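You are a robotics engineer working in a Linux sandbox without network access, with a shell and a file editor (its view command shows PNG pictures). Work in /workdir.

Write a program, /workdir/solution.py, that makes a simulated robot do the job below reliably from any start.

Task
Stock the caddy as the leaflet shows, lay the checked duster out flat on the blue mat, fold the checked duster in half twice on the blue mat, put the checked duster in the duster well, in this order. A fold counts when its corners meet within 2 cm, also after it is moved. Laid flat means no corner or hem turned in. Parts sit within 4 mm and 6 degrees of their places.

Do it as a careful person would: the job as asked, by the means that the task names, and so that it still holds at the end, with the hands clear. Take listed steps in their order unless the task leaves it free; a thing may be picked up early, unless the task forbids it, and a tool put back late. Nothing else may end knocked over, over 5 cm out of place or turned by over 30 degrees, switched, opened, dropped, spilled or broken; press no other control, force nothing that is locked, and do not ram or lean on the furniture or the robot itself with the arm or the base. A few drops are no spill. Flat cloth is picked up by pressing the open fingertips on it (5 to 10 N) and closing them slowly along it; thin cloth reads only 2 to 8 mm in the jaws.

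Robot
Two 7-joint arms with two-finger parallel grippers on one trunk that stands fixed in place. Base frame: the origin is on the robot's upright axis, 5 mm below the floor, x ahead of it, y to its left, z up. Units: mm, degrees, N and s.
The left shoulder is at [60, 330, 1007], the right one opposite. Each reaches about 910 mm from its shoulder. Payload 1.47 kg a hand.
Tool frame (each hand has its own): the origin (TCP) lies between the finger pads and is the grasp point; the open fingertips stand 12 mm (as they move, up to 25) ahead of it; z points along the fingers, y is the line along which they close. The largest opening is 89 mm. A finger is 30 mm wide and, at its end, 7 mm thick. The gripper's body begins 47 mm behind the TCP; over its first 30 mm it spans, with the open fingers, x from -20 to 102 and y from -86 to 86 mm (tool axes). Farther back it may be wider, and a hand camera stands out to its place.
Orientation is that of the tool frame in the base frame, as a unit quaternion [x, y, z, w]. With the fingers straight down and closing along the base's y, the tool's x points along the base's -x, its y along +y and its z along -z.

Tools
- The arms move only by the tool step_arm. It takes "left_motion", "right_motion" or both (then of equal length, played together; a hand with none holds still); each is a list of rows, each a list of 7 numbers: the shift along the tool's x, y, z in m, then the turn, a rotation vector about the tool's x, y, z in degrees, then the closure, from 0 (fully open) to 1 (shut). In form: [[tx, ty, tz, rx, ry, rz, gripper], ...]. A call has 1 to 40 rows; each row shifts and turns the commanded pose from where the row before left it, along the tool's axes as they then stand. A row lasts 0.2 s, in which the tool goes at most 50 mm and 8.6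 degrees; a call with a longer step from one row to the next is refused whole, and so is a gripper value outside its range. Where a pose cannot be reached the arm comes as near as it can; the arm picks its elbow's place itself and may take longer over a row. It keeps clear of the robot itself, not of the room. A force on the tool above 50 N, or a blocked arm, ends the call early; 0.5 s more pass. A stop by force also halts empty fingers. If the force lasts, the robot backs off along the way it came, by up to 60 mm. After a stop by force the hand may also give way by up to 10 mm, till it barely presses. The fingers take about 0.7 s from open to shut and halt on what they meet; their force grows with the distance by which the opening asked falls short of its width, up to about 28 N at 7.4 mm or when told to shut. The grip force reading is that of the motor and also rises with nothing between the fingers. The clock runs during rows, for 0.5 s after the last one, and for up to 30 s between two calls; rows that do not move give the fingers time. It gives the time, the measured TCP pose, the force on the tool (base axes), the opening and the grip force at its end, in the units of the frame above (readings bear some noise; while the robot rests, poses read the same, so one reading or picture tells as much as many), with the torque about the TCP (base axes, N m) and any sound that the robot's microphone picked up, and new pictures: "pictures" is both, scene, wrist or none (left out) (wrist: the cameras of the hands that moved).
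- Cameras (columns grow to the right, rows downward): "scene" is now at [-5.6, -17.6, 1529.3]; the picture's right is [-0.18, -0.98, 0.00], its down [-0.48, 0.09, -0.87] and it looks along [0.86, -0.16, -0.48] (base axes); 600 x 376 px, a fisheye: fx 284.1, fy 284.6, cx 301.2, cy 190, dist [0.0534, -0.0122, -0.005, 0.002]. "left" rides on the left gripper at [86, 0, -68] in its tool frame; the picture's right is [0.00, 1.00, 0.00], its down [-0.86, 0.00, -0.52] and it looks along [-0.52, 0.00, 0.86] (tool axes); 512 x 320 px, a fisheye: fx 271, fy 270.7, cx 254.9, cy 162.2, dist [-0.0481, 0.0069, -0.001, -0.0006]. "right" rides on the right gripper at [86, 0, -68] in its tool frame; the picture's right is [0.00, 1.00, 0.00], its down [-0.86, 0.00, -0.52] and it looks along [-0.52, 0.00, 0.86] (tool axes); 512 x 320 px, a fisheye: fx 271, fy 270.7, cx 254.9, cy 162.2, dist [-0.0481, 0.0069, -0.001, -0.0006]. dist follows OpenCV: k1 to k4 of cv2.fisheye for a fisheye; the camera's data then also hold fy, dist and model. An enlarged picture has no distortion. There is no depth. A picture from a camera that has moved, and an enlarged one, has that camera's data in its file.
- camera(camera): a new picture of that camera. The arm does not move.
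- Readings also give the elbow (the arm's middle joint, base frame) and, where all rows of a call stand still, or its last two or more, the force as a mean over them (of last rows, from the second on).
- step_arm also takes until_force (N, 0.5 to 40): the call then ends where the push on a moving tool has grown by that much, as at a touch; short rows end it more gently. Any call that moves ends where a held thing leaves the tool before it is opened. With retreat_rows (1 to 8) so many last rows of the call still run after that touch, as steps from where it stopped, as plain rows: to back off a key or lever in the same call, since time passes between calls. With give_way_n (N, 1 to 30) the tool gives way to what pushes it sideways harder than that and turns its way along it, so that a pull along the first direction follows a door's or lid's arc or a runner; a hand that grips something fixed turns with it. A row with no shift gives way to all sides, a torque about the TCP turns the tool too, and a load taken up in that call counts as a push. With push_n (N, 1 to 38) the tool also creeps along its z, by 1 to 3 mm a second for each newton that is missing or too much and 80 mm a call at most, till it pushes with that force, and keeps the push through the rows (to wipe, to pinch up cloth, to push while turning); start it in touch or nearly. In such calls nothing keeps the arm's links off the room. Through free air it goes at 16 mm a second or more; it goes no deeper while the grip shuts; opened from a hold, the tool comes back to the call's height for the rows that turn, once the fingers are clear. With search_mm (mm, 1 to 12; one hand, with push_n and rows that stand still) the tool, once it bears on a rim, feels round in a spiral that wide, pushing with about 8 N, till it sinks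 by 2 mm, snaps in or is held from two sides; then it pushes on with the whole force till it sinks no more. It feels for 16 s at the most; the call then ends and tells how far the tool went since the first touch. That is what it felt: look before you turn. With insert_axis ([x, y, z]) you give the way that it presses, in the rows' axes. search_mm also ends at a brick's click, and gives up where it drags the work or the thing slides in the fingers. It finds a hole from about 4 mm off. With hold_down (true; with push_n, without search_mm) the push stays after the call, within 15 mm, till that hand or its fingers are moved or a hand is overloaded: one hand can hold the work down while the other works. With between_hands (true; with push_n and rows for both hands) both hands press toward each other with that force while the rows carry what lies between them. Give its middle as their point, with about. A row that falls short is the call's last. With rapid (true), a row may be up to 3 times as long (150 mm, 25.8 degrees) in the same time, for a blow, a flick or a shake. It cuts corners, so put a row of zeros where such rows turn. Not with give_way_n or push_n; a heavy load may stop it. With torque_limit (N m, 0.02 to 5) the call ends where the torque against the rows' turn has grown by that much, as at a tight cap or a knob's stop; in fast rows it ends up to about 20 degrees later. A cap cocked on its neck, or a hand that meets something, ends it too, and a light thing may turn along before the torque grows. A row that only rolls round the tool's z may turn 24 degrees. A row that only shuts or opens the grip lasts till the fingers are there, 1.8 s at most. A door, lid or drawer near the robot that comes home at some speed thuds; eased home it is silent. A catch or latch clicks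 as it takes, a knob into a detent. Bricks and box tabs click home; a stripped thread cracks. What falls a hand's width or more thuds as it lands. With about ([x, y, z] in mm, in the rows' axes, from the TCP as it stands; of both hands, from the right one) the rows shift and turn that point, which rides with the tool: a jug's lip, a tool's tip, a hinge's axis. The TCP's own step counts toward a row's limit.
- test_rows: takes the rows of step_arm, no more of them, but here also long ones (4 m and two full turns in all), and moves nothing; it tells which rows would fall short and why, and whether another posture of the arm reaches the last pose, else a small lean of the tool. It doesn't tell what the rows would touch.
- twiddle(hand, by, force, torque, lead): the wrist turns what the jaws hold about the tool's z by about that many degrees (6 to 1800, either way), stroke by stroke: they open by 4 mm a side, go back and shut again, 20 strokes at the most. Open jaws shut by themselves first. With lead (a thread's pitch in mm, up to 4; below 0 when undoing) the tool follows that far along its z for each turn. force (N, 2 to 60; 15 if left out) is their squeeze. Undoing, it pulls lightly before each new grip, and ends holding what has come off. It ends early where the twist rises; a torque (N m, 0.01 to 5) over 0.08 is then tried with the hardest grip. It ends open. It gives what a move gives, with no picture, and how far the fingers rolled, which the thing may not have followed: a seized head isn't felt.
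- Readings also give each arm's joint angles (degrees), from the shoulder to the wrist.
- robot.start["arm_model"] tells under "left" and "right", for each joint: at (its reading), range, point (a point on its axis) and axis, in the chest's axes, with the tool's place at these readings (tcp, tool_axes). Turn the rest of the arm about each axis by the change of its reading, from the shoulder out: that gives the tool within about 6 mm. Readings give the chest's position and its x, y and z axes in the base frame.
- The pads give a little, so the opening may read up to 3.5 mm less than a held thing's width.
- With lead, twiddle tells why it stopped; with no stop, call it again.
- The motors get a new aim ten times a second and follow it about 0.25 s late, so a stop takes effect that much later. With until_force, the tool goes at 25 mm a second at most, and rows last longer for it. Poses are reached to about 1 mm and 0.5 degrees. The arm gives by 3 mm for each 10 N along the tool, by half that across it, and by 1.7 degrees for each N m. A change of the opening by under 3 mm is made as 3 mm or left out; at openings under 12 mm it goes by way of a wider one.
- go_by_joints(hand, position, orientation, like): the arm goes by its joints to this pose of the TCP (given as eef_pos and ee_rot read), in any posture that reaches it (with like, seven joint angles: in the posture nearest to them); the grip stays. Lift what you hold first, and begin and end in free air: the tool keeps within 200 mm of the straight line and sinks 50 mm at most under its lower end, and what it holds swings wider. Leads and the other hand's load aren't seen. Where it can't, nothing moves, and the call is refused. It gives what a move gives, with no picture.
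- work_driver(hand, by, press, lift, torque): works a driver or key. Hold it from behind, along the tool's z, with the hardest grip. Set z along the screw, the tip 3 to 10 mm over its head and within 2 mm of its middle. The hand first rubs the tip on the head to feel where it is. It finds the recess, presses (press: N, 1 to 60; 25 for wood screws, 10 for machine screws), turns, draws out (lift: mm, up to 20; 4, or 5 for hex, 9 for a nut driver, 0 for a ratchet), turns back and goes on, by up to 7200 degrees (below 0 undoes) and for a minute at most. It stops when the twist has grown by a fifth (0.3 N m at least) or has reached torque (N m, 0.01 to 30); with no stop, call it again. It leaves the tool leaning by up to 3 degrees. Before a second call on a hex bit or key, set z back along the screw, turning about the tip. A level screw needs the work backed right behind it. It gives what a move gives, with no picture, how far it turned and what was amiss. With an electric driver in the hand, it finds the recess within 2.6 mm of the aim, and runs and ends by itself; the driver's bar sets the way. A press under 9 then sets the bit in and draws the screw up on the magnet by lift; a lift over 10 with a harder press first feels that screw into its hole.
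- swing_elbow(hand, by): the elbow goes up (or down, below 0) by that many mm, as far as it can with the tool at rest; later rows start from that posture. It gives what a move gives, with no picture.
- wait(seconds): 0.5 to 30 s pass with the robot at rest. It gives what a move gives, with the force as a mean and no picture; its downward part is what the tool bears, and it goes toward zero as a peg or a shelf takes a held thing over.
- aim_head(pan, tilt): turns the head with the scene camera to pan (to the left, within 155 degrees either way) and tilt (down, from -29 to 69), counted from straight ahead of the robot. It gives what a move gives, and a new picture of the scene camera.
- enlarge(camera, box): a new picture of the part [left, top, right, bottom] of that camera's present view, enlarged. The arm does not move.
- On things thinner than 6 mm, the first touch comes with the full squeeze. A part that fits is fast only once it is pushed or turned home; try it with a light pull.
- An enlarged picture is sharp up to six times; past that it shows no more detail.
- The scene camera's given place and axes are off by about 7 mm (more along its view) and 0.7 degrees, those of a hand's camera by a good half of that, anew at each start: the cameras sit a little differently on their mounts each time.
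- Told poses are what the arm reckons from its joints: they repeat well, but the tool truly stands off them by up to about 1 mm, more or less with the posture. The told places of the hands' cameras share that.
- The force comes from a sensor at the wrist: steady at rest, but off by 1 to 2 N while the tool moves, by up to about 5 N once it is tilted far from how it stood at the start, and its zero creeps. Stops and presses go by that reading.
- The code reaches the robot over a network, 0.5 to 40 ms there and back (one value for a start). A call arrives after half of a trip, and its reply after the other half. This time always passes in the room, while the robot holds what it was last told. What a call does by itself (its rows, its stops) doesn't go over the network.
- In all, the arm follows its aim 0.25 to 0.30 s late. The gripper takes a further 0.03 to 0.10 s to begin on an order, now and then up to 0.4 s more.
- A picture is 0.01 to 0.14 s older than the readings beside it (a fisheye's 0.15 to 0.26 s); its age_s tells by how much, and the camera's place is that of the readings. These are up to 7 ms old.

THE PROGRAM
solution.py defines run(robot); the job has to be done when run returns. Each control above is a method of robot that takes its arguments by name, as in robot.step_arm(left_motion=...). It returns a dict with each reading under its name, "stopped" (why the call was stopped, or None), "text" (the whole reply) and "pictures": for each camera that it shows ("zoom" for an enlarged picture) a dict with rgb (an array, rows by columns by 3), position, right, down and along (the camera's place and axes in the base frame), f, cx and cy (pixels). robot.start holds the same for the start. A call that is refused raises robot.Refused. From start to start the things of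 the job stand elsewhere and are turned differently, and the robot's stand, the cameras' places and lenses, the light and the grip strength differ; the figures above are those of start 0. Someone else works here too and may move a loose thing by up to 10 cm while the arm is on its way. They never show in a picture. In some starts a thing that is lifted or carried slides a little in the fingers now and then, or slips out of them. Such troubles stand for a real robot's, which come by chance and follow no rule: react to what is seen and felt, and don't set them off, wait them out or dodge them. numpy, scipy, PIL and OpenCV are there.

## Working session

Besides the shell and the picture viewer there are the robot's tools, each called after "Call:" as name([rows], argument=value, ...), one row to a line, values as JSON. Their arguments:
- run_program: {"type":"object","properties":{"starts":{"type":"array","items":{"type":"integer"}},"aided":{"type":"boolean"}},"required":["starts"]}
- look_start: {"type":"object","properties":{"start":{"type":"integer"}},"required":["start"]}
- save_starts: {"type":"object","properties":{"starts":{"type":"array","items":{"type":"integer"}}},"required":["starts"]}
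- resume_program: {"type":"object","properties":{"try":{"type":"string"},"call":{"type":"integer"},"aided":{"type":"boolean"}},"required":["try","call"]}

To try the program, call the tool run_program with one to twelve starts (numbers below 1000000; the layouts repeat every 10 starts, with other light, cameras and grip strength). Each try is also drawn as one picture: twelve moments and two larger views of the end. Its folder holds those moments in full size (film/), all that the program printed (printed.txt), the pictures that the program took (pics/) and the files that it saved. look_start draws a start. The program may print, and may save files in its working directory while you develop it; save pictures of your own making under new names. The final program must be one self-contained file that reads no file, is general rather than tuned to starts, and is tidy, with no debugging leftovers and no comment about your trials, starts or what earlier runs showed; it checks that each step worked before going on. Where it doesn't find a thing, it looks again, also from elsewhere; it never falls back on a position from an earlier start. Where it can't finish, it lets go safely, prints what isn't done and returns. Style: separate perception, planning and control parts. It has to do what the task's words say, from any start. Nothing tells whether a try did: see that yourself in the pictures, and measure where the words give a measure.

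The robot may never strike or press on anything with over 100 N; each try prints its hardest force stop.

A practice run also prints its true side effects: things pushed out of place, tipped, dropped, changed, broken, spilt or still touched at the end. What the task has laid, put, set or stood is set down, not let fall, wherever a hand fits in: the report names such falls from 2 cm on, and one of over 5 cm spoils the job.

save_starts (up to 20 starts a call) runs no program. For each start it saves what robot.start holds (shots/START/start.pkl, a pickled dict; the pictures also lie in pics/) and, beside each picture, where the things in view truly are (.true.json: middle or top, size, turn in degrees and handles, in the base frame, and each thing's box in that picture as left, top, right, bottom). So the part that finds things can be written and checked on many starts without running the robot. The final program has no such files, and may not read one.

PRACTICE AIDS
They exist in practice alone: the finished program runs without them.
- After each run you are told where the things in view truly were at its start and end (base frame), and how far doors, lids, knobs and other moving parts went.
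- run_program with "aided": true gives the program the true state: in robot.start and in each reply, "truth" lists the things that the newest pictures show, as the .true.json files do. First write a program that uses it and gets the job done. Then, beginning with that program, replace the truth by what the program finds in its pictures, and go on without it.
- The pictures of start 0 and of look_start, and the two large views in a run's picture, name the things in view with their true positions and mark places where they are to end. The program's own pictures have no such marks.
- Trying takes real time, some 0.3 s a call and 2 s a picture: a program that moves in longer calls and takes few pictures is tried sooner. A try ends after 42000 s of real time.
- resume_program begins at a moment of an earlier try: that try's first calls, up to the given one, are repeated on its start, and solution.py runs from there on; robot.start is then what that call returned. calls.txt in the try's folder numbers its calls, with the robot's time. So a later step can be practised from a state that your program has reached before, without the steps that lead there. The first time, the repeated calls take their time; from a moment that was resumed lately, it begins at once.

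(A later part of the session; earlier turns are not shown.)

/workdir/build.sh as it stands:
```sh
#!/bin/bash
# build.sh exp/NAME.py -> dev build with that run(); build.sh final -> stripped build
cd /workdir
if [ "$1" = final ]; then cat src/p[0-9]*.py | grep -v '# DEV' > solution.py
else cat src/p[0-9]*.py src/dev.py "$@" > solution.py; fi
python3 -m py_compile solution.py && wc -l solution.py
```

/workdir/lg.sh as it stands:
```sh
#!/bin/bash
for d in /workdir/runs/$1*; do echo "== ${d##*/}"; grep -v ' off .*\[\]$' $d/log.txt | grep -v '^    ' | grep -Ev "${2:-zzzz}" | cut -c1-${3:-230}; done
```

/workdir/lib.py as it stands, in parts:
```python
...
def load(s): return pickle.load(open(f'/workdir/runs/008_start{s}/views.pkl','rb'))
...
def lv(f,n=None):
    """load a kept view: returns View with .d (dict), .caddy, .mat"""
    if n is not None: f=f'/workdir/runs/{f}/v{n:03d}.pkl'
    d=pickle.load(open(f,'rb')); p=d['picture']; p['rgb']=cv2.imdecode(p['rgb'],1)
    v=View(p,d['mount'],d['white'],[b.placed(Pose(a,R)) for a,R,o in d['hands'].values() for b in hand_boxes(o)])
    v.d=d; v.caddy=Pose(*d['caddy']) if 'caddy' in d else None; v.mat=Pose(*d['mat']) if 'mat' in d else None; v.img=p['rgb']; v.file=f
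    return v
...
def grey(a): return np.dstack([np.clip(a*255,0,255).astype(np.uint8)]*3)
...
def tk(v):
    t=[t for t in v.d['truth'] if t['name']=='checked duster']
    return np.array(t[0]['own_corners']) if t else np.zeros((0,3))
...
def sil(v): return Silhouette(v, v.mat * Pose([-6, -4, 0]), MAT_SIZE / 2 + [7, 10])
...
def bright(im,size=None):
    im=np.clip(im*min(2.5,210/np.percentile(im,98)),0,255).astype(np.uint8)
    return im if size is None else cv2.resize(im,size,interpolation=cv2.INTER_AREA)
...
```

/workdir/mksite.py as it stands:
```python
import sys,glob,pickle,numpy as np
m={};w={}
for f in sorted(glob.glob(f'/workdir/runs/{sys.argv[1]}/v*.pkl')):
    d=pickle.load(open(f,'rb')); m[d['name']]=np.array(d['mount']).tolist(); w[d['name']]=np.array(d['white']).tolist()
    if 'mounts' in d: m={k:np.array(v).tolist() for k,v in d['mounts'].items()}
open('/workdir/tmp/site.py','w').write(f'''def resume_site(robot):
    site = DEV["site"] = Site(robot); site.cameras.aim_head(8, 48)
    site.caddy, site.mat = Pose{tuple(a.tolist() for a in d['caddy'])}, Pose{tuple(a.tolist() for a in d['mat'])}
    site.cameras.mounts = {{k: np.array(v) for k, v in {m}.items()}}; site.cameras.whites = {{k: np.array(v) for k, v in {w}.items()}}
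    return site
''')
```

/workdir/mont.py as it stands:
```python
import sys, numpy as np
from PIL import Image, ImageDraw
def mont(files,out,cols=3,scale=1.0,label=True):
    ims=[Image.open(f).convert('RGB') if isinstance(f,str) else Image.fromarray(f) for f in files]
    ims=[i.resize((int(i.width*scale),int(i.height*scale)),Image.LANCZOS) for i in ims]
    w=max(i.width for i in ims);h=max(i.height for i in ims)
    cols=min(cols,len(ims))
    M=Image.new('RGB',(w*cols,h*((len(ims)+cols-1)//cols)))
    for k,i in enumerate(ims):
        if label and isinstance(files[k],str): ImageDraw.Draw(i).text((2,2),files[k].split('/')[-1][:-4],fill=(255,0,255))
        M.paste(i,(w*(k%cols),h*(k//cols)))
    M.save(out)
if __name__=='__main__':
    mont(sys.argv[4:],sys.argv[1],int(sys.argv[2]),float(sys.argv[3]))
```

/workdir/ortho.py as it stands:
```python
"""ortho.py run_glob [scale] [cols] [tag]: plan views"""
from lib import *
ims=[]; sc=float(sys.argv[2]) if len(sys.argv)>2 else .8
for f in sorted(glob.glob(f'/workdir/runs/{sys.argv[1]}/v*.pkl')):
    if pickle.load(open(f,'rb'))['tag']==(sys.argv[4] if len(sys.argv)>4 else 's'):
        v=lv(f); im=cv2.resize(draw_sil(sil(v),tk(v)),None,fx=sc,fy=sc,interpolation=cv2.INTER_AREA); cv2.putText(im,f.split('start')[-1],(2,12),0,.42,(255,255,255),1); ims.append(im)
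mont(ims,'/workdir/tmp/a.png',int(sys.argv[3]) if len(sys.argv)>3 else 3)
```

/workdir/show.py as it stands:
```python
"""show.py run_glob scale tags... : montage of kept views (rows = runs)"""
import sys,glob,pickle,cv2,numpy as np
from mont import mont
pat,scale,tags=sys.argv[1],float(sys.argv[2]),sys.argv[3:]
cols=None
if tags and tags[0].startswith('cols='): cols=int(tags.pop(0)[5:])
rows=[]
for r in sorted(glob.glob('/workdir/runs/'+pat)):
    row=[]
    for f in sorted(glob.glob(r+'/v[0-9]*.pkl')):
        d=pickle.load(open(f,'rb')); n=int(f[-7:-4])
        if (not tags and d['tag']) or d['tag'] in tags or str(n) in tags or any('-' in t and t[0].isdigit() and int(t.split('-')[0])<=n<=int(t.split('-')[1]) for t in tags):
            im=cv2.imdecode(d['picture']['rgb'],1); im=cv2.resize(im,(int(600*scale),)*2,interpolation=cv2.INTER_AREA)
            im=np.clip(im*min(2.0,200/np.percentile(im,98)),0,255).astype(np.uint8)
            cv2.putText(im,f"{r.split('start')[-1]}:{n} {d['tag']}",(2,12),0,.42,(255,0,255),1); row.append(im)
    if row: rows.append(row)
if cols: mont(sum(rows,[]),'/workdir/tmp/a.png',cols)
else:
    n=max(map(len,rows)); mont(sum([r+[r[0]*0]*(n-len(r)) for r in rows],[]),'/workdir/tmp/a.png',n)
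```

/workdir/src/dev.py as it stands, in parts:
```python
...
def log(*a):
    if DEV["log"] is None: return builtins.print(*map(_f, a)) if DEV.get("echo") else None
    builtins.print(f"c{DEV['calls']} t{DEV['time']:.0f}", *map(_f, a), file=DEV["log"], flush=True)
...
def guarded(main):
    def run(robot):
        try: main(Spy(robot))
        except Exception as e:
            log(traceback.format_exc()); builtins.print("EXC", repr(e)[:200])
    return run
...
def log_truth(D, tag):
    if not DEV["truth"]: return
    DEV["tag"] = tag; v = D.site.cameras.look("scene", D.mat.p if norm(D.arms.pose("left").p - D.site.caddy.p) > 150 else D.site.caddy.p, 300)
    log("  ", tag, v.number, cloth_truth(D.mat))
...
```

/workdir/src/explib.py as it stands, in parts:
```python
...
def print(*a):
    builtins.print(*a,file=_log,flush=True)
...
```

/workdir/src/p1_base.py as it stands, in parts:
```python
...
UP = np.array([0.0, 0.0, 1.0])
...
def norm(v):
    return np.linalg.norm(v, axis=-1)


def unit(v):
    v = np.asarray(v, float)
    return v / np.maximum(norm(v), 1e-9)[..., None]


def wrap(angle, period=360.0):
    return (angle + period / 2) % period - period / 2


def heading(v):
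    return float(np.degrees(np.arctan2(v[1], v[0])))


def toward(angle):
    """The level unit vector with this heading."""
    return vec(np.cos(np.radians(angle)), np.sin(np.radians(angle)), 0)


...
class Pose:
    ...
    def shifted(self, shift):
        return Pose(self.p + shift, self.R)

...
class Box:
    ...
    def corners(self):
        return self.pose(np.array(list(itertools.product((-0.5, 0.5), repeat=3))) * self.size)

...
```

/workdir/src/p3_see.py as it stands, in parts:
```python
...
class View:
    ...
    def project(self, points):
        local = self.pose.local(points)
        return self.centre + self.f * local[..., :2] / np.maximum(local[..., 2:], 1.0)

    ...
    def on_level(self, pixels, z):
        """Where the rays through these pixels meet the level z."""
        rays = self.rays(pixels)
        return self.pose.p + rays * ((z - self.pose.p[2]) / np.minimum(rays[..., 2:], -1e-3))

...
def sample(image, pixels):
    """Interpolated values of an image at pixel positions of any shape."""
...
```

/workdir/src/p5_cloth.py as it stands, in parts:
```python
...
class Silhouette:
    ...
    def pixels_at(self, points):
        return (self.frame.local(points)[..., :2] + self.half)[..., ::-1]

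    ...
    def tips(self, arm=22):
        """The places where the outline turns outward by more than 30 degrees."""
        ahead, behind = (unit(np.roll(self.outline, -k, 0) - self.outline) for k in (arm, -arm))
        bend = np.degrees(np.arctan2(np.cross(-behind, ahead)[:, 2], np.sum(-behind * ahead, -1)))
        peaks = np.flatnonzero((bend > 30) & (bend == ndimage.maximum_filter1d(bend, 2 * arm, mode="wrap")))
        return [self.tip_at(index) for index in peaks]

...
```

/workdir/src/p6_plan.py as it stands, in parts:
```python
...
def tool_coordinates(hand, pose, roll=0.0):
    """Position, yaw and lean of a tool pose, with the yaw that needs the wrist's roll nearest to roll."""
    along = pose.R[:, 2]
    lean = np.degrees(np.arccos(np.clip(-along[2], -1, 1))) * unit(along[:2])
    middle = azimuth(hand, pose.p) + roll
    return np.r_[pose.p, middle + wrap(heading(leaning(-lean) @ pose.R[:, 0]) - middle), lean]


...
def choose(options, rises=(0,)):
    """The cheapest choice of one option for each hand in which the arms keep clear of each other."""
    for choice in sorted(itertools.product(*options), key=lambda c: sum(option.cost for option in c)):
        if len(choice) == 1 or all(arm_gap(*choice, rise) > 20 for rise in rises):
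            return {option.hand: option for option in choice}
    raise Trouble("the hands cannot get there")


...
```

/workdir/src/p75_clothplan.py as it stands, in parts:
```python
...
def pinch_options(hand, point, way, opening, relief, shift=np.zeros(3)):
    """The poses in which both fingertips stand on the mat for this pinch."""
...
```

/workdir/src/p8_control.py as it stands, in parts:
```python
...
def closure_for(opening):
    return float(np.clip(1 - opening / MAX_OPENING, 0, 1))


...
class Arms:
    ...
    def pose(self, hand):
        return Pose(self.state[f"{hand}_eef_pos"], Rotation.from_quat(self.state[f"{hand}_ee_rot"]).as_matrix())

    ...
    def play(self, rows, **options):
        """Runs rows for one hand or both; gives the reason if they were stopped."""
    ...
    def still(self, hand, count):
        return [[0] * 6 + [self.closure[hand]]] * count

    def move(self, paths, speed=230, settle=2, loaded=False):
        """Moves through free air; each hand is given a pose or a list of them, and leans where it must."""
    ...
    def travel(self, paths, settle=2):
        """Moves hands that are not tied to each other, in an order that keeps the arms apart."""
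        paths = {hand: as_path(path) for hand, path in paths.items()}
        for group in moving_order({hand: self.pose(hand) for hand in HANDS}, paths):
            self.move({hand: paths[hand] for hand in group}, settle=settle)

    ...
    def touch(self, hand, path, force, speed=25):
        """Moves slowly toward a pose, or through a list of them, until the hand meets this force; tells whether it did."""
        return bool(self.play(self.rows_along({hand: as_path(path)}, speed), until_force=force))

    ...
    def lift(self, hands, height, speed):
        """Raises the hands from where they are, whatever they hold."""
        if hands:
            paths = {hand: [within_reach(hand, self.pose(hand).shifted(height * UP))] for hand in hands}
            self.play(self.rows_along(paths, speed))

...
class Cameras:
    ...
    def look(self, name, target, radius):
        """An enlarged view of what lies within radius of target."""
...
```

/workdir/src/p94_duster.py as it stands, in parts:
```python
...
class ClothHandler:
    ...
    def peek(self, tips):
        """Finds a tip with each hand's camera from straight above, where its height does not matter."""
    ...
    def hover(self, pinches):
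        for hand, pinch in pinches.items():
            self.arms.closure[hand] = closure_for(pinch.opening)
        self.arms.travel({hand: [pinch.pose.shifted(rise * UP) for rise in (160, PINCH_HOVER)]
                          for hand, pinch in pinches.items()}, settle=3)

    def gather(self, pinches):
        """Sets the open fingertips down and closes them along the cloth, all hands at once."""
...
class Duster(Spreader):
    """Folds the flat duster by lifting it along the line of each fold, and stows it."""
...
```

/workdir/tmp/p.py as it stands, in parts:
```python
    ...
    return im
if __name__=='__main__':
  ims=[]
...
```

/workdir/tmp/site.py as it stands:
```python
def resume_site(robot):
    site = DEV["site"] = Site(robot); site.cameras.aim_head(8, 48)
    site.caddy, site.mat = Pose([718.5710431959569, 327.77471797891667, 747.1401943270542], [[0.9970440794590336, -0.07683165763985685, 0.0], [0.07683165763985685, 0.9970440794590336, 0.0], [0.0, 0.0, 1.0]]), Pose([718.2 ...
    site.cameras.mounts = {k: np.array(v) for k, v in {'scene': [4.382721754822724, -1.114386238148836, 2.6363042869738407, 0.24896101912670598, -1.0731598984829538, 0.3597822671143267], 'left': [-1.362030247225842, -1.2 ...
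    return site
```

```bash
cd /workdir && python3 - <<'E'
from lib import *
ims=[]
for r,ns in (('035_start29',(66,67)),('035_start25',(29,30))):
    for n in ns:
        v=lv(r,n); print(v.d['tag'],v.img.shape); im=bright(v.img)[100:500,100:500].copy(); im=cv2.resize(im,(600,600))
        for k in tk(v):
            u=(v.project(k)-100)*1.5; cv2.circle(im,tuple(int(a) for a in u),4,(0,255,0),-1)
        ims.append(im)
mont(ims,'tmp/a.png',2,.8)
E
```

```text
peek (512, 512, 3)
peek (512, 512, 3)
peek (512, 512, 3)
peek (512, 512, 3)
```

View /workdir/tmp/a.png

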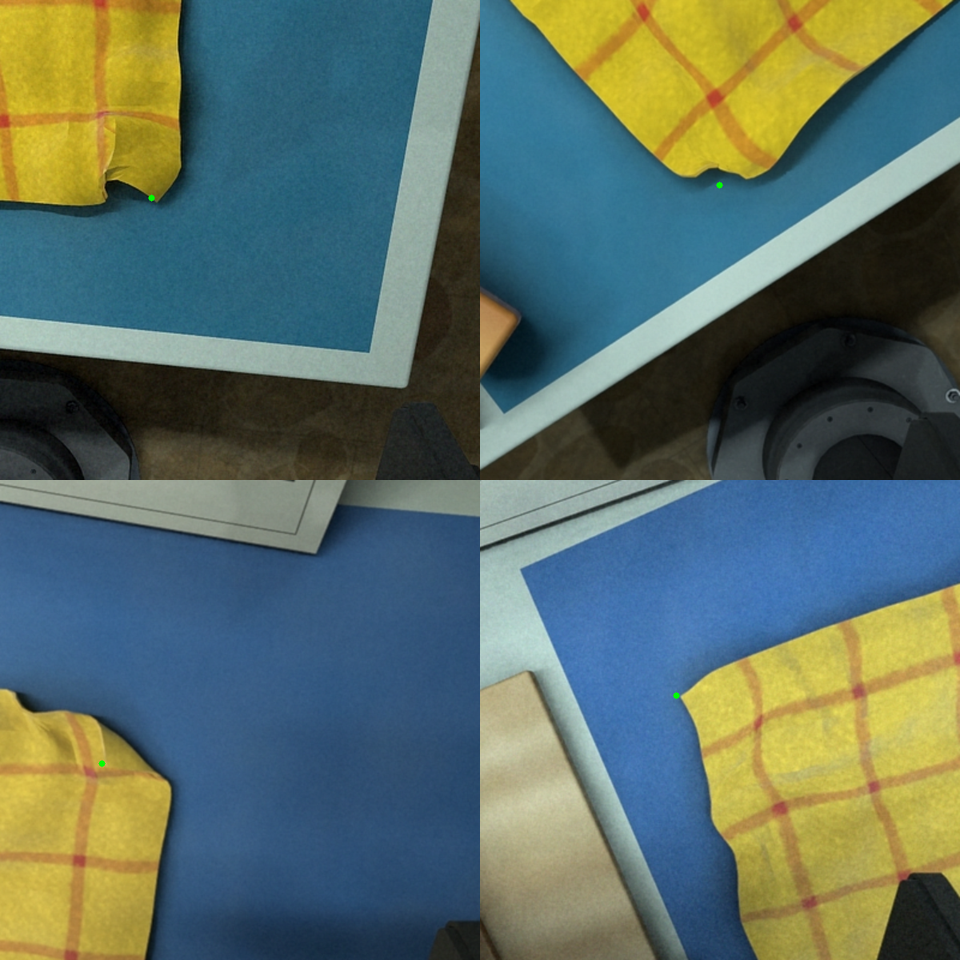

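```bash
cd /workdir && python3 mksite.py 035_start29 && cat > exp/r1.py <<'E'
def press_and_set(arms, shifts, force, opening, count):
    rows = {}
    for hand, shift in shifts.items():
        step = arms.pose(hand).R.T @ shift / count / 1000
        rows[hand] = arms.still(hand, 4) + [[*step, 0, 0, 0, c] for c in np.linspace(arms.closure[hand], closure_for(opening), count + 1)[1:]]
        arms.closure[hand] = closure_for(opening); rows[hand] += arms.still(hand, 1)
    down = unit(-sum(arms.pose(hand).R[2] for hand in shifts))
    return arms.play(rows, push_n=force, insert_axis=down.tolist())
def set_on(D, pinches, opening):
    arms = D.arms
    for h in pinches: arms.closure[h] = closure_for(opening)
    arms.travel({h: [p.pose.shifted(r * UP) for r in (160, 50)] for h, p in pinches.items()})
    arms.move({h: p.pose.shifted(9 * UP) for h, p in pinches.items()}, speed=90)
    for h in pinches: arms.touch(h, arms.pose(h).shifted(-25 * UP), 3, speed=12)
def check(D, what):
    S = D.look(); log("AFTER", what); D.peek({"right": S.corners[1], "left": S.corners[2]}); return S.corners
def main(robot):
    site = resume_site(robot); D = Duster(site); arms = D.arms
    c = check(D, "nothing")
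    P = choose([pinch_options(h, t.p + 30 * t.inward, D.ahead, 0, D.relief) for h, t in (("right", c[0]), ("left", c[3]))])
    P = choose([pinch_options(h, t.p + 25 * t.inward + 50 * D.ahead, D.ahead, 0, D.relief) for h, t in (("right", c[0]), ("left", c[3]))])
    set_on(D, P, 0); press_and_set(arms, {h: -65 * D.ahead for h in P}, 3, 0, 10); arms.lift(P, 100, 100)
    c = check(D, "slide")
    far = (("right", c[1]), ("left", c[2]))
    P = choose([pinch_options(h, t.p + 40 * t.inward, np.cross(UP, t.inward), 0, D.relief) for h, t in far])
    log([tool_coordinates(h, p.pose) for h, p in P.items()])
    set_on(D, P, 0); log_truth(D, "down"); press_and_set(arms, {h: np.zeros(3) for h in P}, 4, 45, 10); log_truth(D, "down"); arms.lift(P, 100, 100)
    c = check(D, "spread across")
    far = (("right", c[1]), ("left", c[2]))
    P = choose([pinch_options(h, t.p + 35 * t.inward, t.inward, 0, D.relief) for h, t in far])
    log([tool_coordinates(h, p.pose) for h, p in P.items()])
    set_on(D, P, 0); press_and_set(arms, {h: -20 * p.way for h, p in P.items()}, 4, 40, 10); log_truth(D, "down"); arms.lift(P, 100, 100)
    c = check(D, "spread along")
    far = (("right", c[1]), ("left", c[2]))
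    P = choose([pinch_options(h, t.p + 45 * t.inward, np.cross(UP, t.inward), 30, D.relief) for h, t in far])
    D.hover(P); D.gather(P); arms.lift(P, 50, 100); log_truth(D, "down")
    arms.move({h: p.pose.shifted(9 * UP) for h, p in P.items()}, speed=60)
    for h in P: arms.touch(h, arms.pose(h).shifted(-25 * UP), 3, speed=12)
    press_and_set(arms, {h: np.zeros(3) for h in P}, 4, 40, 10); arms.lift(P, 100, 100)
    c = check(D, "straddle lift")
run = guarded(main)
E
./build.sh tmp/site.py exp/r1.py
```

```text
2278 solution.py
```

Call:
resume_program(try="035_start29", call=89, aided=true)

```text
start 29: the program ran to its end; ended at 299 s after 64 calls; force stops 0; side effects: none; picture: runs/039_start29/film.png
truly, at the start (base frame, mm): chalk carton middle [485.0, 726.0, 747.0], turned 35.0 degrees; chalk carton middle [528.0, 544.0, 789.0], turned -86.0 degrees; chalk carton middle [535.0, 456.0, 789.0], turned -86.0 degrees; chalk carton middle [541.0, 368.0, 789.0], turned -86.0 degrees; board rubber middle [581.0, 165.0, 762.0], turned 116.0 degrees; chalk holder middle [707.0, 210.0, 798.0], turned -86.0 degrees; checked duster middle [790.0, -103.0, 752.0], its own corners [[773.0, -45.0, 736.0], [697.0, -81.0, 742.0], [850.0, -187.0, 736.0], [838.0, -42.0, 736.0]], 30% lying open; blue mat top [714.0, -64.0, 735.0], turned -86.0 degrees; duster well top [715.0, 366.0, 751.0], turned -86.0 degrees
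truly, at the end (base frame, mm): chalk carton middle [485.0, 726.0, 747.0], turned 35.0 degrees; chalk carton middle [528.0, 544.0, 789.0], turned -86.0 degrees; chalk carton middle [535.0, 456.0, 789.0], turned -86.0 degrees; chalk carton middle [541.0, 368.0, 789.0], turned -86.0 degrees; board rubber middle [581.0, 165.0, 762.0], turned 116.0 degrees; chalk holder middle [707.0, 210.0, 798.0], turned -86.0 degrees; checked duster middle [642.0, -46.0, 739.0], its own corners [[765.0, 111.0, 747.0], [803.0, -157.0, 741.0], [529.0, -202.0, 736.0], [488.0, 70.0, 730.0]], 91% lying open; blue mat top [714.0, -64.0, 735.0], turned -86.0 degrees; duster well top [715.0, 366.0, 751.0], turned -86.0 degrees; caddy kit board middle [662.0, 434.0, 753.0], turned -86.0 degrees; blackboard caddy middle [710.0, 437.0, 764.0], turned -86.0 degrees; blackboard set leaflet middle [1040.0, 0.0, 868.0], turned -83.0 degrees; school t-shirt middle [954.0, 400.0, 771.0], its own corners (two of the hem, then the upper outer ends) [[873.0, 399.0, 737.0], [948.0, 423.0, 737.0], [978.0, 304.0, 736.0], [888.0, 469.0, 738.0]], the middle of its top edge [1050.0, 355.0, 737.0], 17% lying open
```

```bash
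cd /workdir; ./lg.sh 039 restore; python3 show.py '039*' .45 cols=5 peek
```

```text
== 039_start29
c5 t194 LOOK 1 share 1.01 [295 283 283 287] rag 4 | [[107,147,18],[126,-128,10],[-154,-138,1],[-169,135,1]] open 0.93 top 17
c5 t194 foot 190.00 115 163.95
c7 t195 LOOK 2 share 1.01 [295 283 282 287] rag 4 | [[107,147,18],[126,-128,10],[-154,-138,1],[-169,135,1]] open 0.93 top 17
c7 t195 AFTER nothing
c10 t199 peek 4 [[[ 120.8 -124. ] 10.06] [[104.  135.2] 19.24]]
c18 t217 LOOK 5 share 0.93 [269 287 260 285] rag 4 | [[45,145,17],[61,-129,10],[-215,-137,-8],[-212,132,-26]] open 0.92 top 16
c18 t217 AFTER slide
c21 t221 peek 7 [[[  55.5 -125.6] 10.50] [[ 40.6 136.4] 19.22]]
c21 t221 [[ 762.  -170.1  760.7  -38.2    3.1   -2.5] [738.   66.5 762.5  52.    7.4   9.5]]
c26 t230    down 8 [[48,149,9],[61,-130,9],[-215,-137,-8],[-212,132,-26]] open 0.93 top 11
c28 t234    down 9 [[49,149,10],[60,-130,8],[-215,-137,-8],[-213,131,-26]] open 0.94 top 11
c31 t239 LOOK 10 share 0.93 [270 292 261 283] rag 4 | [[47,149,13],[59,-128,7],[-216,-137,-8],[-213,131,-26]] open 0.93 top 12
c31 t239 AFTER spread across
c34 t242 peek 12 [[[  55.7 -125.6] 11.03] [[ 43.8 140.6] 16.19]]
c34 t242 [[ 766.3 -170.   760.7   51.5    2.5    3.1] [740.5  65.5 760.7 -37.4   3.2  -2.4]]
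c40 t254    down 13 [[66,168,1],[59,-128,12],[-214,-120,-7],[-217,150,-13]] open 0.95 top 11
c43 t260 LOOK 14 share 0.95 [267 291 271 284] rag 4 | [[65,163,12],[62,-127,6],[-214,-120,-7],[-217,150,-13]] open 0.95 top 12
c43 t260 AFTER spread along
c46 t263 peek 16 [[[  59.2 -123.7] 4.25] [[ 62.5 158.1] 2.44]]
c52 t279    STOPPED: stopped in row 2 (right hand): the held thing left the tool; the commanded pose is now the measured one [[-0.5 -0.7  0.4] [ 0.5  0.  -0.3]]
c52 t279 gather 16 [[right [ 32.1 -97.2] [-41.   0.   0.] 30 0.00] [left [ 36.  129.5] [50.  8.  9.] 30 2.10]] [[-1.9 -0.4  7.6] [ 0.  -0.8  7.5]]
c54 t280    down 17 [[57,167,71],[83,-100,7],[-196,-122,1],[-206,158,1]] open 0.86 top 73
c61 t295 LOOK 18 share 0.98 [289 275 275 291] rag 12 | [[65,170,12],[81,-100,6],[-196,-123,1],[-215,152,-5]] open 0.91 top 19
c61 t295 AFTER straddle lift
c64 t299 peek 20 [[[ 79.2 -97.6] 5.80] [[ 59.6 168.1] 6.03]]
```

View /workdir/tmp/a.png

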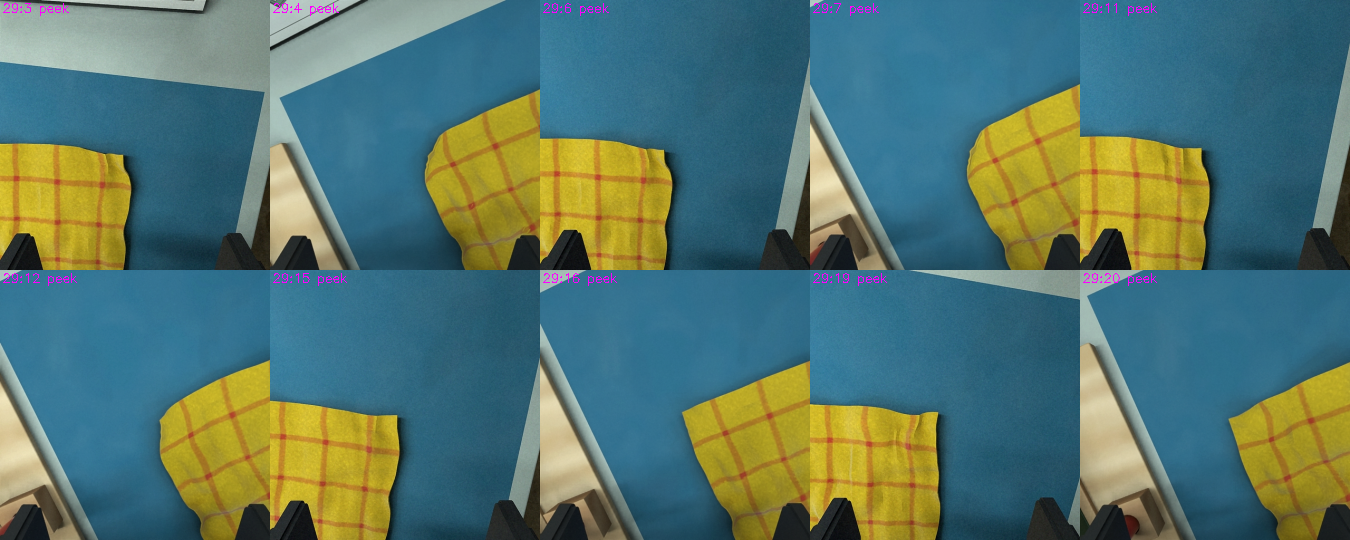

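```bash
cd /workdir; ./lg.sh 035_start27 'restore|pair' 200 | sed -n 3,14p;  ./lg.sh 035_start26 'restore|pair' 200 | sed -n 3,22p; python3 ortho.py 035_start21 .45 6
```

```text
c18 t32    off left [ 540.  600. 1100.    0.    0.    0.] 117.65 12.57 56.08 [140.40 -58.90 -100.90 40.00 117.00 -94.90 -175.60] [left hand out of reach, approached as far as the arm can: row 6 (row 6
c22 t40 head 0.69 [-0.5 -7.1  6.9 -0.4 -0.6  0.8]
c24 t42 LOOK 12 share 0.28 [168 144 102 259] rag 28 | [[-37,45,6],[-99,28,13],[19,-81,6],[23,48,12]] open 0.26 top 57
c24 t42 foot 175.00 115 200.81
c26 t44 LOOK 13 share 0.28 [169 143 103 261] rag 29 | [[-37,45,6],[-99,28,13],[19,-81,6],[23,48,12]] open 0.26 top 57
c32 t57 gather 14 [[right [-65.7  43.2] [98.  0.  0.] 41 2.50]] [[-2.  -0.6  6.6]]
c36 t68 LOOK 15 share 0.52 [201 268 178 266] rag 27 | [[-113,150,6],[-62,-60,86],[-34,118,22],[-21,226,8]] open 0.39 top 100
c36 t68 TROUBLE <run_path>.Trouble: the hands cannot get there
c42 t78 LOOK 16 share 0.53 [164 240 177 330] rag 30 | [[-113,150,6],[-71,-76,19],[-33,119,21],[-21,226,8]] open 0.42 top 45
c48 t93 gather 17 [[left [-44.6 202.2] [-91.   0.   0.] 41 34.00]] [[-4.1 -2.3  6.9]]
c53 t101 gather 18 [[right [-13.8  -2.7] [-115.    0.    0.] 41 2.80]] [[ 1.1 -1.3  6.9]]
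c56 t117 width 421.48 [-0.4 -0.3 -0.1] [34.00 2.80]
c22 t40 head 0.96 [-1.1  0.3  2.6  0.2 -0.  -0.2]
c24 t42 LOOK 12 share 0.33 [158 181 115 242] rag 17 | [[-27,73,1],[-95,32,10],[13,-114,1],[49,55,3]] open 0.3 top 56
c24 t42 foot 190.00 115 215.00
c26 t44 LOOK 13 share 0.33 [157 182 115 242] rag 16 | [[-27,73,1],[-95,32,10],[13,-114,1],[49,55,3]] open 0.3 top 56
c32 t56 gather 14 [[right [-57.4  47.7] [74.  0.  0.] 41 4.00]] [[-1.3  0.7  6.4]]
c36 t67 LOOK 15 share 0.29 [104 240  97 255] rag 29 | [[-36,15,3],[-74,-50,114],[-39,114,1],[-21,54,1]] open 0.24 top 114
c42 t80 gather 16 [[left [-61.6  91.6] [-15.  27.  -7.] 41 2.30]] [[1.2 1.3 7.2]]
c44 t86 width 197.55 [ 0.1  1.6 -0.5] [2.30 4.00]
c46 t93    down 17 [[78,123,4],[80,-10,40],[113,181,10],[-133,99,2]] open 0.42 top 40
c51 t102 LOOK 18 share 0.50 [313 295 242  21] rag 47 | [[79,128,1],[98,-34,1],[125,190,1],[-130,97,2]] open 0.45 top 39
c58 t119 gather 19 [[left [-97.2 100.8] [-76.   5. -19.] 41 2.30]] [[-3.3 -1.1  7.2]]
c59 t119 TROUBLE <run_path>.Trouble: the duster has been moved
c64 t127 LOOK 21 share 0.49 [300 295 236  32] rag 46 | [[79,128,1],[98,-34,1],[123,192,1],[-119,99,1]] open 0.45 top 39
c71 t145 gather 22 [[left [-91.1  95.6] [-77.   5. -19.] 41 2.30]] [[-1.3 -0.2  7.2]]
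c72 t145 TROUBLE <run_path>.Trouble: the duster has been moved
c77 t153 LOOK 24 share 0.49 [239 264 231 101] rag 18 | [[79,128,1],[98,-34,1],[122,194,1],[-112,96,1]] open 0.45 top 39
c83 t167 gather 25 [[left [-87.9  94.9] [-73.   6. -19.] 41 2.30]] [[-1.  -0.9  7. ]]
c88 t175 gather 26 [[right [98.5 16.4] [49. 21. 24.] 41 3.30]] [[ 0.3 -0.8  7.1]]
c90 t186 width 287.67 [ 0.   2.2 -0.5] [2.30 3.30]
c92 t192    down 27 [[-31,-26,3],[81,-59,23],[-66,0,15],[90,192,8]] open 0.4 top 41
```

View /workdir/tmp/a.png

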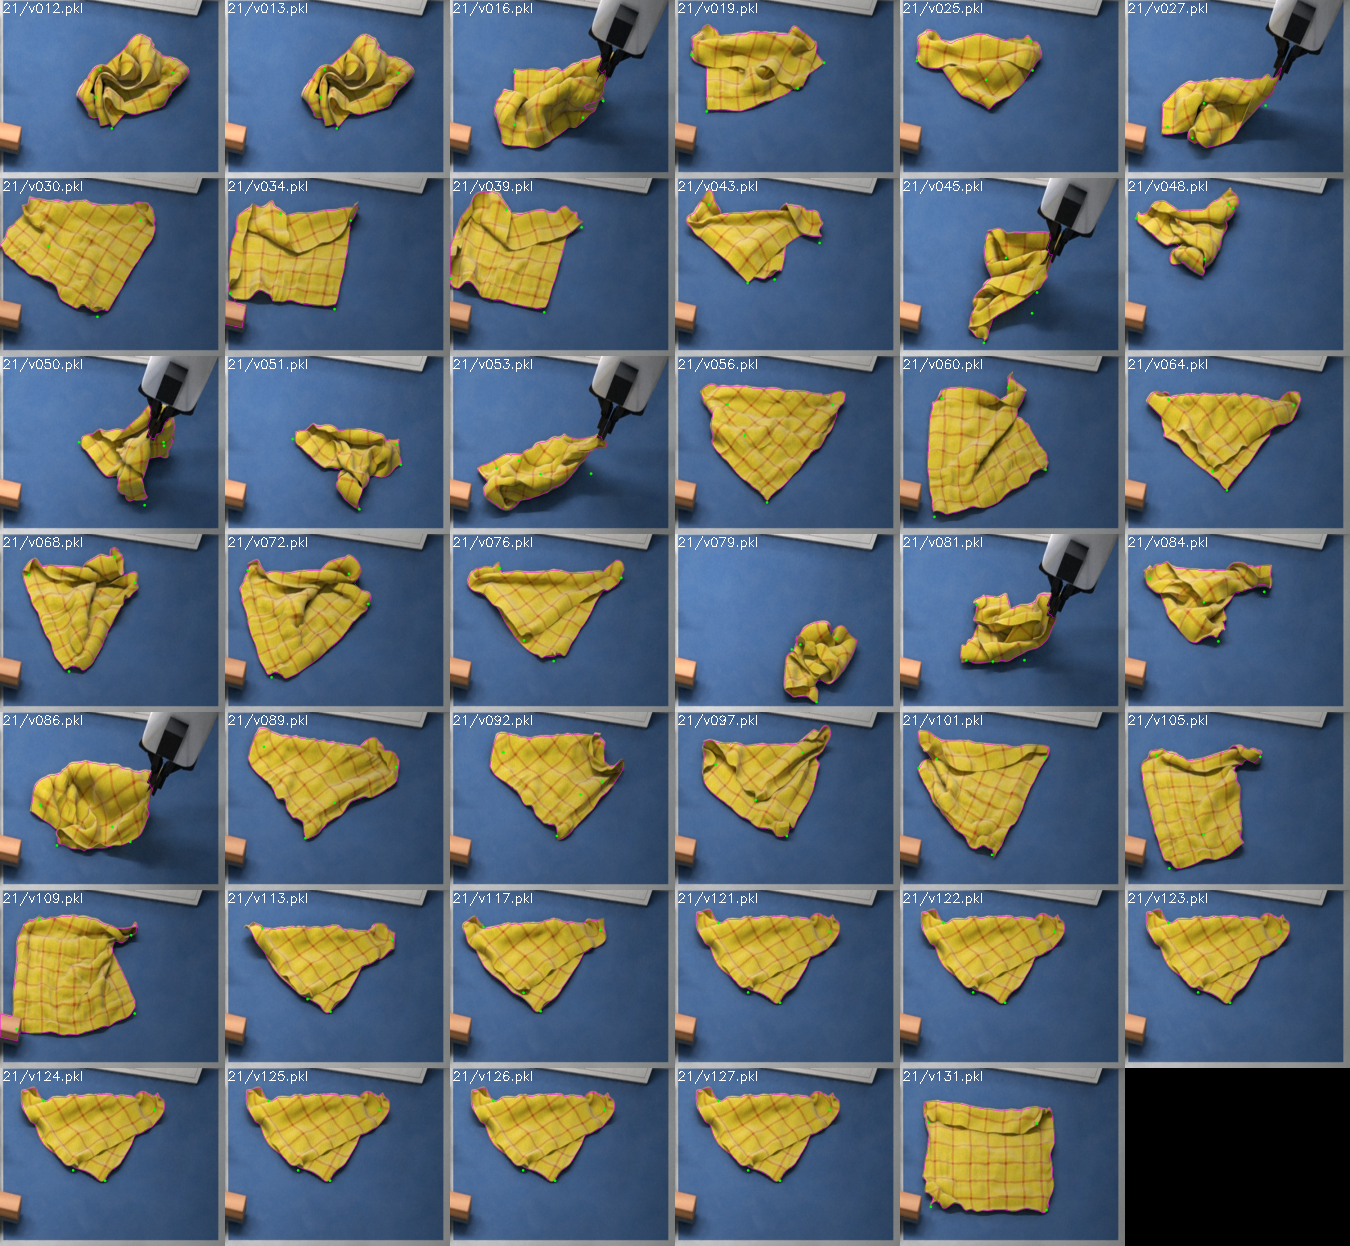

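```bash
cd /workdir && ./lg.sh 035_start21 'restore' 170 | grep -A7 -E 'LOOK (19|34|56|64|76|113|121) ' | grep -v '^--' | sed 's/^c[0-9]* t[0-9]* *//' | cut -c1-150
```

```text
LOOK 19 share 0.47 [115 277 195 244] rag 19 | [[69,210,1],[-5,-26,1],[52,-85,1],[-56,176,1]] open 0.42 top 33
pair [[105. 209.] [ 51. -81.]] 2.99 -0.02
pair [[ 62. 207.] [ 51. -81.]] 2.95 0.01
pair [[-51. 174.] [ 95. -67.]] 2.77 0.03
gather 20 [[left [ 87.7 170.7] [-28.  28. -15.] 41 9.60]] [[ 2.1 -0.3  7.3]]
gather 21 [[right [ 58.7 -51.1] [-17.   0.   0.] 41 0.60]] [[ 0.  -1.7  5.9]]
gather 22 [[right [ 69.3 -40.1] [-17.   0.   0.] 45 0.60]] [[-1.4 -1.6  7.8]]
gather 23 [[right [ 80.7 -20.6] [-17.   0.   0.] 50 2.90]] [[-0.4 -1.8  6.8]]
LOOK 34 share 0.65 [295 272 295 272] rag 69 | [[97,-33,41],[112,123,1],[-65,235,30],[-100,3,7]] open 0.58 top 41
pair [[107. 217.] [125. -47.]] 2.94 0.03
pair [[-140.  209.] [132. 184.]] 2.87 0.22
gather 35 [[left [ 78.4 200.2] [-36.  26. -19.] 41 0.00]] [[ 0.2 -0.2  3.2]]
gather 36 [[left [ 72.1 180.1] [-36.  26. -19.] 45 3.50]] [[2.6 0.1 6.7]]
gather 37 [[right [ 94.2 -20.9] [29. 21. 12.] 41 2.90]] [[ 0.8 -1.6  6.8]]
width 202.40 [-0.4  1.8 -0.3] [3.50 2.90]
down 38 [[87,-32,30],[120,125,6],[-30,275,35],[-107,37,7]] open 0.54 top 41
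LOOK 56 share 0.61 [302 345 168 157] rag 14 | [[84,130,1],[15,91,10],[83,-103,5],[-134,42,1]] open 0.56 top 27
pair [[-129.   41.] [ 108. -130.]] 3.09 0.02
pair [[115. 187.] [-129.   41.]] 3.04 0.13
pair [[115. 187.] [ 108. -130.]] 2.96 0.01
pair [[ -6. 162.] [ 108. -130.]] 2.76 -0.00
gather 57 [[left [-102.7   46.8] [-96.  -2. -16.] 41 2.60]] [[-1.1  0.4  7.2]]
gather 58 [[right [ 76.1 -89.7] [-148.    0.    0.] 41 2.60]] [[-0.1 -0.8  7. ]]
width 181.87 [ 0.8  4.  -0.3] [2.60 2.60]
LOOK 64 share 0.49 [274 267 274 267] rag 145 | [[-65,52,11],[82,-128,28],[-107,20,1],[95,150,13]] open 0.43 top 28
pair [[-105.   21.] [ 107. -140.]] 3.03 0.04
pair [[ 93. 197.] [-105.   21.]] 2.97 0.11
pair [[ 12. 157.] [ 107. -140.]] 2.84 0.02
pair [[ 12. 157.] [  46. -122.]] 2.54 0.10
gather 65 [[left [-75.7  29.1] [-78.   4. -20.] 41 2.60]] [[-0.4  0.2  7.4]]
gather 66 [[right [ 68.9 -99.9] [-141.    0.    0.] 41 8.30]] [[-0.5 -1.   7.7]]
width 195.52 [0.3 1.6 0. ] [2.60 2.60]
LOOK 76 share 0.49 [207 331 248  74] rag 16 | [[94,-134,20],[-91,16,9],[115,136,14],[-45,82,23]] open 0.44 top 25
pair [[-84.  44.] [ 130. -132.]] 2.82 0.14
pair [[ 74. 204.] [-77. -10.]] 2.74 0.14
pair [[-77. -10.] [ 130. -132.]] 2.51 0.14
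gather 77 [[left [-62.8  58.7] [-91.  -0. -28.] 41 1.30]] [[-0.1  0.8  7. ]]
gather 78 [[right [  78.8 -110.6] [70.  8. 23.] 41 3.20]] [[ 1.3 -0.6  6.7]]
STOPPED: stopped in row 29 (left hand): the held thing left the tool; the commanded pose is now the measured one [[ 0.3 -0.2 -0.4] [-0.1 -0.4 -0.3]]
TROUBLE <run_path>.Trouble: a move was stopped in row 29 (left hand): the held thing left the tool; the commanded pose is now the measured one
LOOK 113 share 0.44 [232 361 186  99] rag 17 | [[-79,12,12],[106,163,5],[-51,63,21],[81,-125,16]] open 0.4 top 34
pair [[115. 188.] [  93. -130.]] 2.91 0.02
pair [[115. 188.] [117. -99.]] 2.87 0.02
pair [[115. 188.] [-81.  20.]] 2.77 0.13
pair [[-81.  20.] [  93. -130.]] 2.68 0.08
gather 114 [[left [ 81.8 158.9] [-52.  27. -35.] 41 3.20]] [[4.  0.3 6.7]]
gather 115 [[right [ 60.3 -98.6] [31.  0.  0.] 41 2.90]] [[ 0.9 -2.   6.3]]
width 287.49 [ 0.4  1.4 -0.3] [2.90 2.90]
LOOK 121 share 0.48 [259 363 152 124] rag 19 | [[-59,13,12],[118,150,4],[-36,84,20],[99,-97,23]] open 0.41 top 31
TROUBLE <run_path>.Trouble: no hem of the duster is within reach
LOOK 122 share 0.48 [259 364 153 123] rag 19 | [[-59,13,12],[118,150,4],[-36,84,20],[99,-97,23]] open 0.41 top 31
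TROUBLE <run_path>.Trouble: no hem of the duster is within reach
LOOK 123 share 0.48 [260 365 154 122] rag 20 | [[-59,13,12],[118,150,4],[-36,84,20],[99,-97,23]] open 0.41 top 31
TROUBLE <run_path>.Trouble: no hem of the duster is within reach
LOOK 124 share 0.48 [259 364 153 123] rag 19 | [[-59,13,12],[118,150,4],[-36,84,20],[99,-97,23]] open 0.41 top 31
TROUBLE <run_path>.Trouble: no hem of the duster is within reach
```

```bash
cd /workdir && cat > tmp/ds.py <<'E'
import sys; sys.path.insert(0,'/workdir')
from lib import *
def views(pats,tag='s'):
    for p in pats:
        for r in sorted(glob.glob(f'/workdir/runs/{p}*')):
            last=None
            for f in sorted(glob.glob(r+'/v[0-9]*.pkl')):
                d=pickle.load(open(f,'rb'))
                if d['tag']!=tag: continue
                v=lv(f); K=tk(v)
                if len(K)==0 or (last is not None and np.abs(K-last).max()<12): continue
                last=K; v.open=[t for t in v.d['truth'] if t['name']=='checked duster'][0]['lies_open']
                v.held=any(a[2]<v.mat.p[2]+200 for a,R,o in v.d['hands'].values())
                yield v
E
python3 - <<'E'
exec(open('/workdir/tmp/ds.py').read())
V=[v for v in views(['031','035']) if not v.held]
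print(len(V),sum(v.open<.88 for v in V))
ims=[]
for v in V:
    if v.open>=.95 and len(ims)<3:
        S=sil(v); q=np.array([S.pixels_at(c.p) for c in S.corners],np.float32)
        M=cv2.getPerspectiveTransform(q,np.float32([[0,0],[0,290],[290,290],[290,0]])+10)
        im=cv2.warpPerspective(S.rgb,M,(310,310)); g=im[...,1]/(im[...,0]+1)
        for ax in (0,1):
            p=ndimage.gaussian_filter1d(g[15:-15,15:-15].mean(ax),2); print([i+5 for i in range(5,275) if p[i]==p[max(0,i-12):i+12].min()])
        ims+= [bright(im),grey((g-.4)*2)]
mont(ims,'tmp/a.png',6,.8)
E
```

```text
119 67
[26, 65, 104, 143, 182, 221, 259]
[27, 64, 103, 142, 182, 221, 260]
[24, 63, 101, 139, 179, 219, 259]
[24, 64, 109, 150, 189, 230, 268]
```

View /workdir/tmp/a.png

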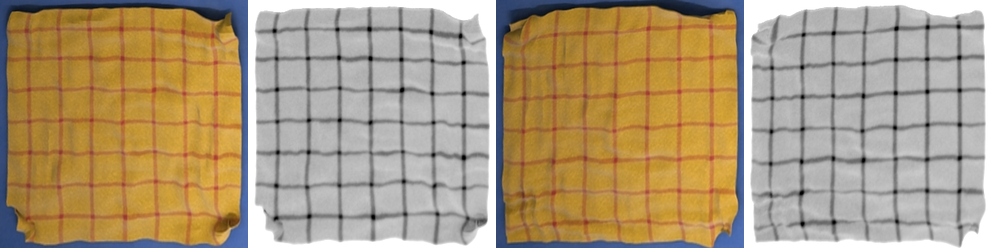

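```bash
cd /workdir; cat > tmp/c1.py <<'E'
exec(open('/workdir/tmp/ds.py').read())
def redness(S):
    r,g,b=cv2.split(cv2.GaussianBlur(S.rgb,(0,0),.9)); q=g/(r+1); m=cv2.erode(S.mask,np.ones((5,5),np.uint8))>0
    lo,hi=np.percentile(q[m],[4,60]); return np.clip((hi-q)/(hi-lo),0,1)*m
def score(S,R,t):
    i=norm(S.outline-t.p).argmin(); n=len(S.outline)
    A=[S.outline[(i+s*np.arange(8,55))%n] for s in (1,-1)]
    h=[heading(a[-15:].mean(0)-a[:15].mean(0)) for a in A]; ang=wrap(h[1]-h[0])
    u=np.arange(5,76,2.5); U,W=np.meshgrid(u,u); line=lambda x:np.exp(-(wrap(x-26,39)/4)**2/2)
    T=np.maximum(line(U),line(W)); wt=np.exp(-(U**2+W**2)/2/55**2); wt/=wt.sum(); T=T-(T*wt).sum(); T/=np.sqrt((T*T*wt).sum())
    best=-1
    for da,db in itertools.product((-12,-6,0,6,12),repeat=2):
        a,b=toward(h[0]+da),toward(h[1]+db)
        O=np.array([t.p+x*a+y*b for x in (-8,-4,0,4) for y in (-8,-4,0,4)])
        P=sample(R,S.pixels_at(O[:,None,None]+U[...,None]*a+W[...,None]*b).reshape(len(O),-1,2)).reshape(len(O),*U.shape)
        P=P-(P*wt).sum((1,2),keepdims=True); c=(P*T*wt).sum((1,2))/np.sqrt((P*P*wt).sum((1,2))+1e-4)
        best=max(best,c.max())
    return best,ang
if __name__=='__main__':
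  rows=[]
  for v in views(['031','035']):
    if v.held or v.open>.88: continue
    S=sil(v)
    if S.share<.1: continue
    R=cv2.GaussianBlur(redness(S).astype(np.float32),(0,0),2.5); K=np.array([v.on_level(v.project(k),S.frame.p[2]) for k in tk(v)])
    for t in S.tips():
        d=norm((K-t.p)[:,:2]).min(); s,ang=score(S,R,t)
        g=np.arange(-45,45.); P=t.p+(g[::-1,None,None]*-1+30)*t.inward+g[None,:,None]*np.cross(t.inward,UP)
        im=bright(sample(S.rgb,S.pixels_at(P))).copy(); cv2.putText(im,f'{s:.2f} {d:.0f}',(1,10),0,.4,(0,255,0) if d<15 else (255,255,255),1)
        rows.append((s,d,ang,im))
  rows.sort(key=lambda r:-r[0]); a=np.array([r[:3] for r in rows])
  for lo in np.arange(.1,.95,.1): m=(a[:,0]>=lo)&(a[:,0]<lo+.1); print(round(lo,1),m.sum(),(a[m,1]<15).sum(),(a[m,1]<30).sum())
  mont([r[3] for r in rows[:112]],'tmp/a.png',16)
E
time python3 tmp/c1.py
```

```text
0.1 65 7 9
0.2 138 20 47
0.3 112 28 44
0.4 64 25 31
0.5 23 9 15
0.6 16 10 12
0.7 13 12 12
0.8 10 10 10
0.9 1 1 1
real	0m12.866s
user	0m12.800s
sys	0m0.526s
```

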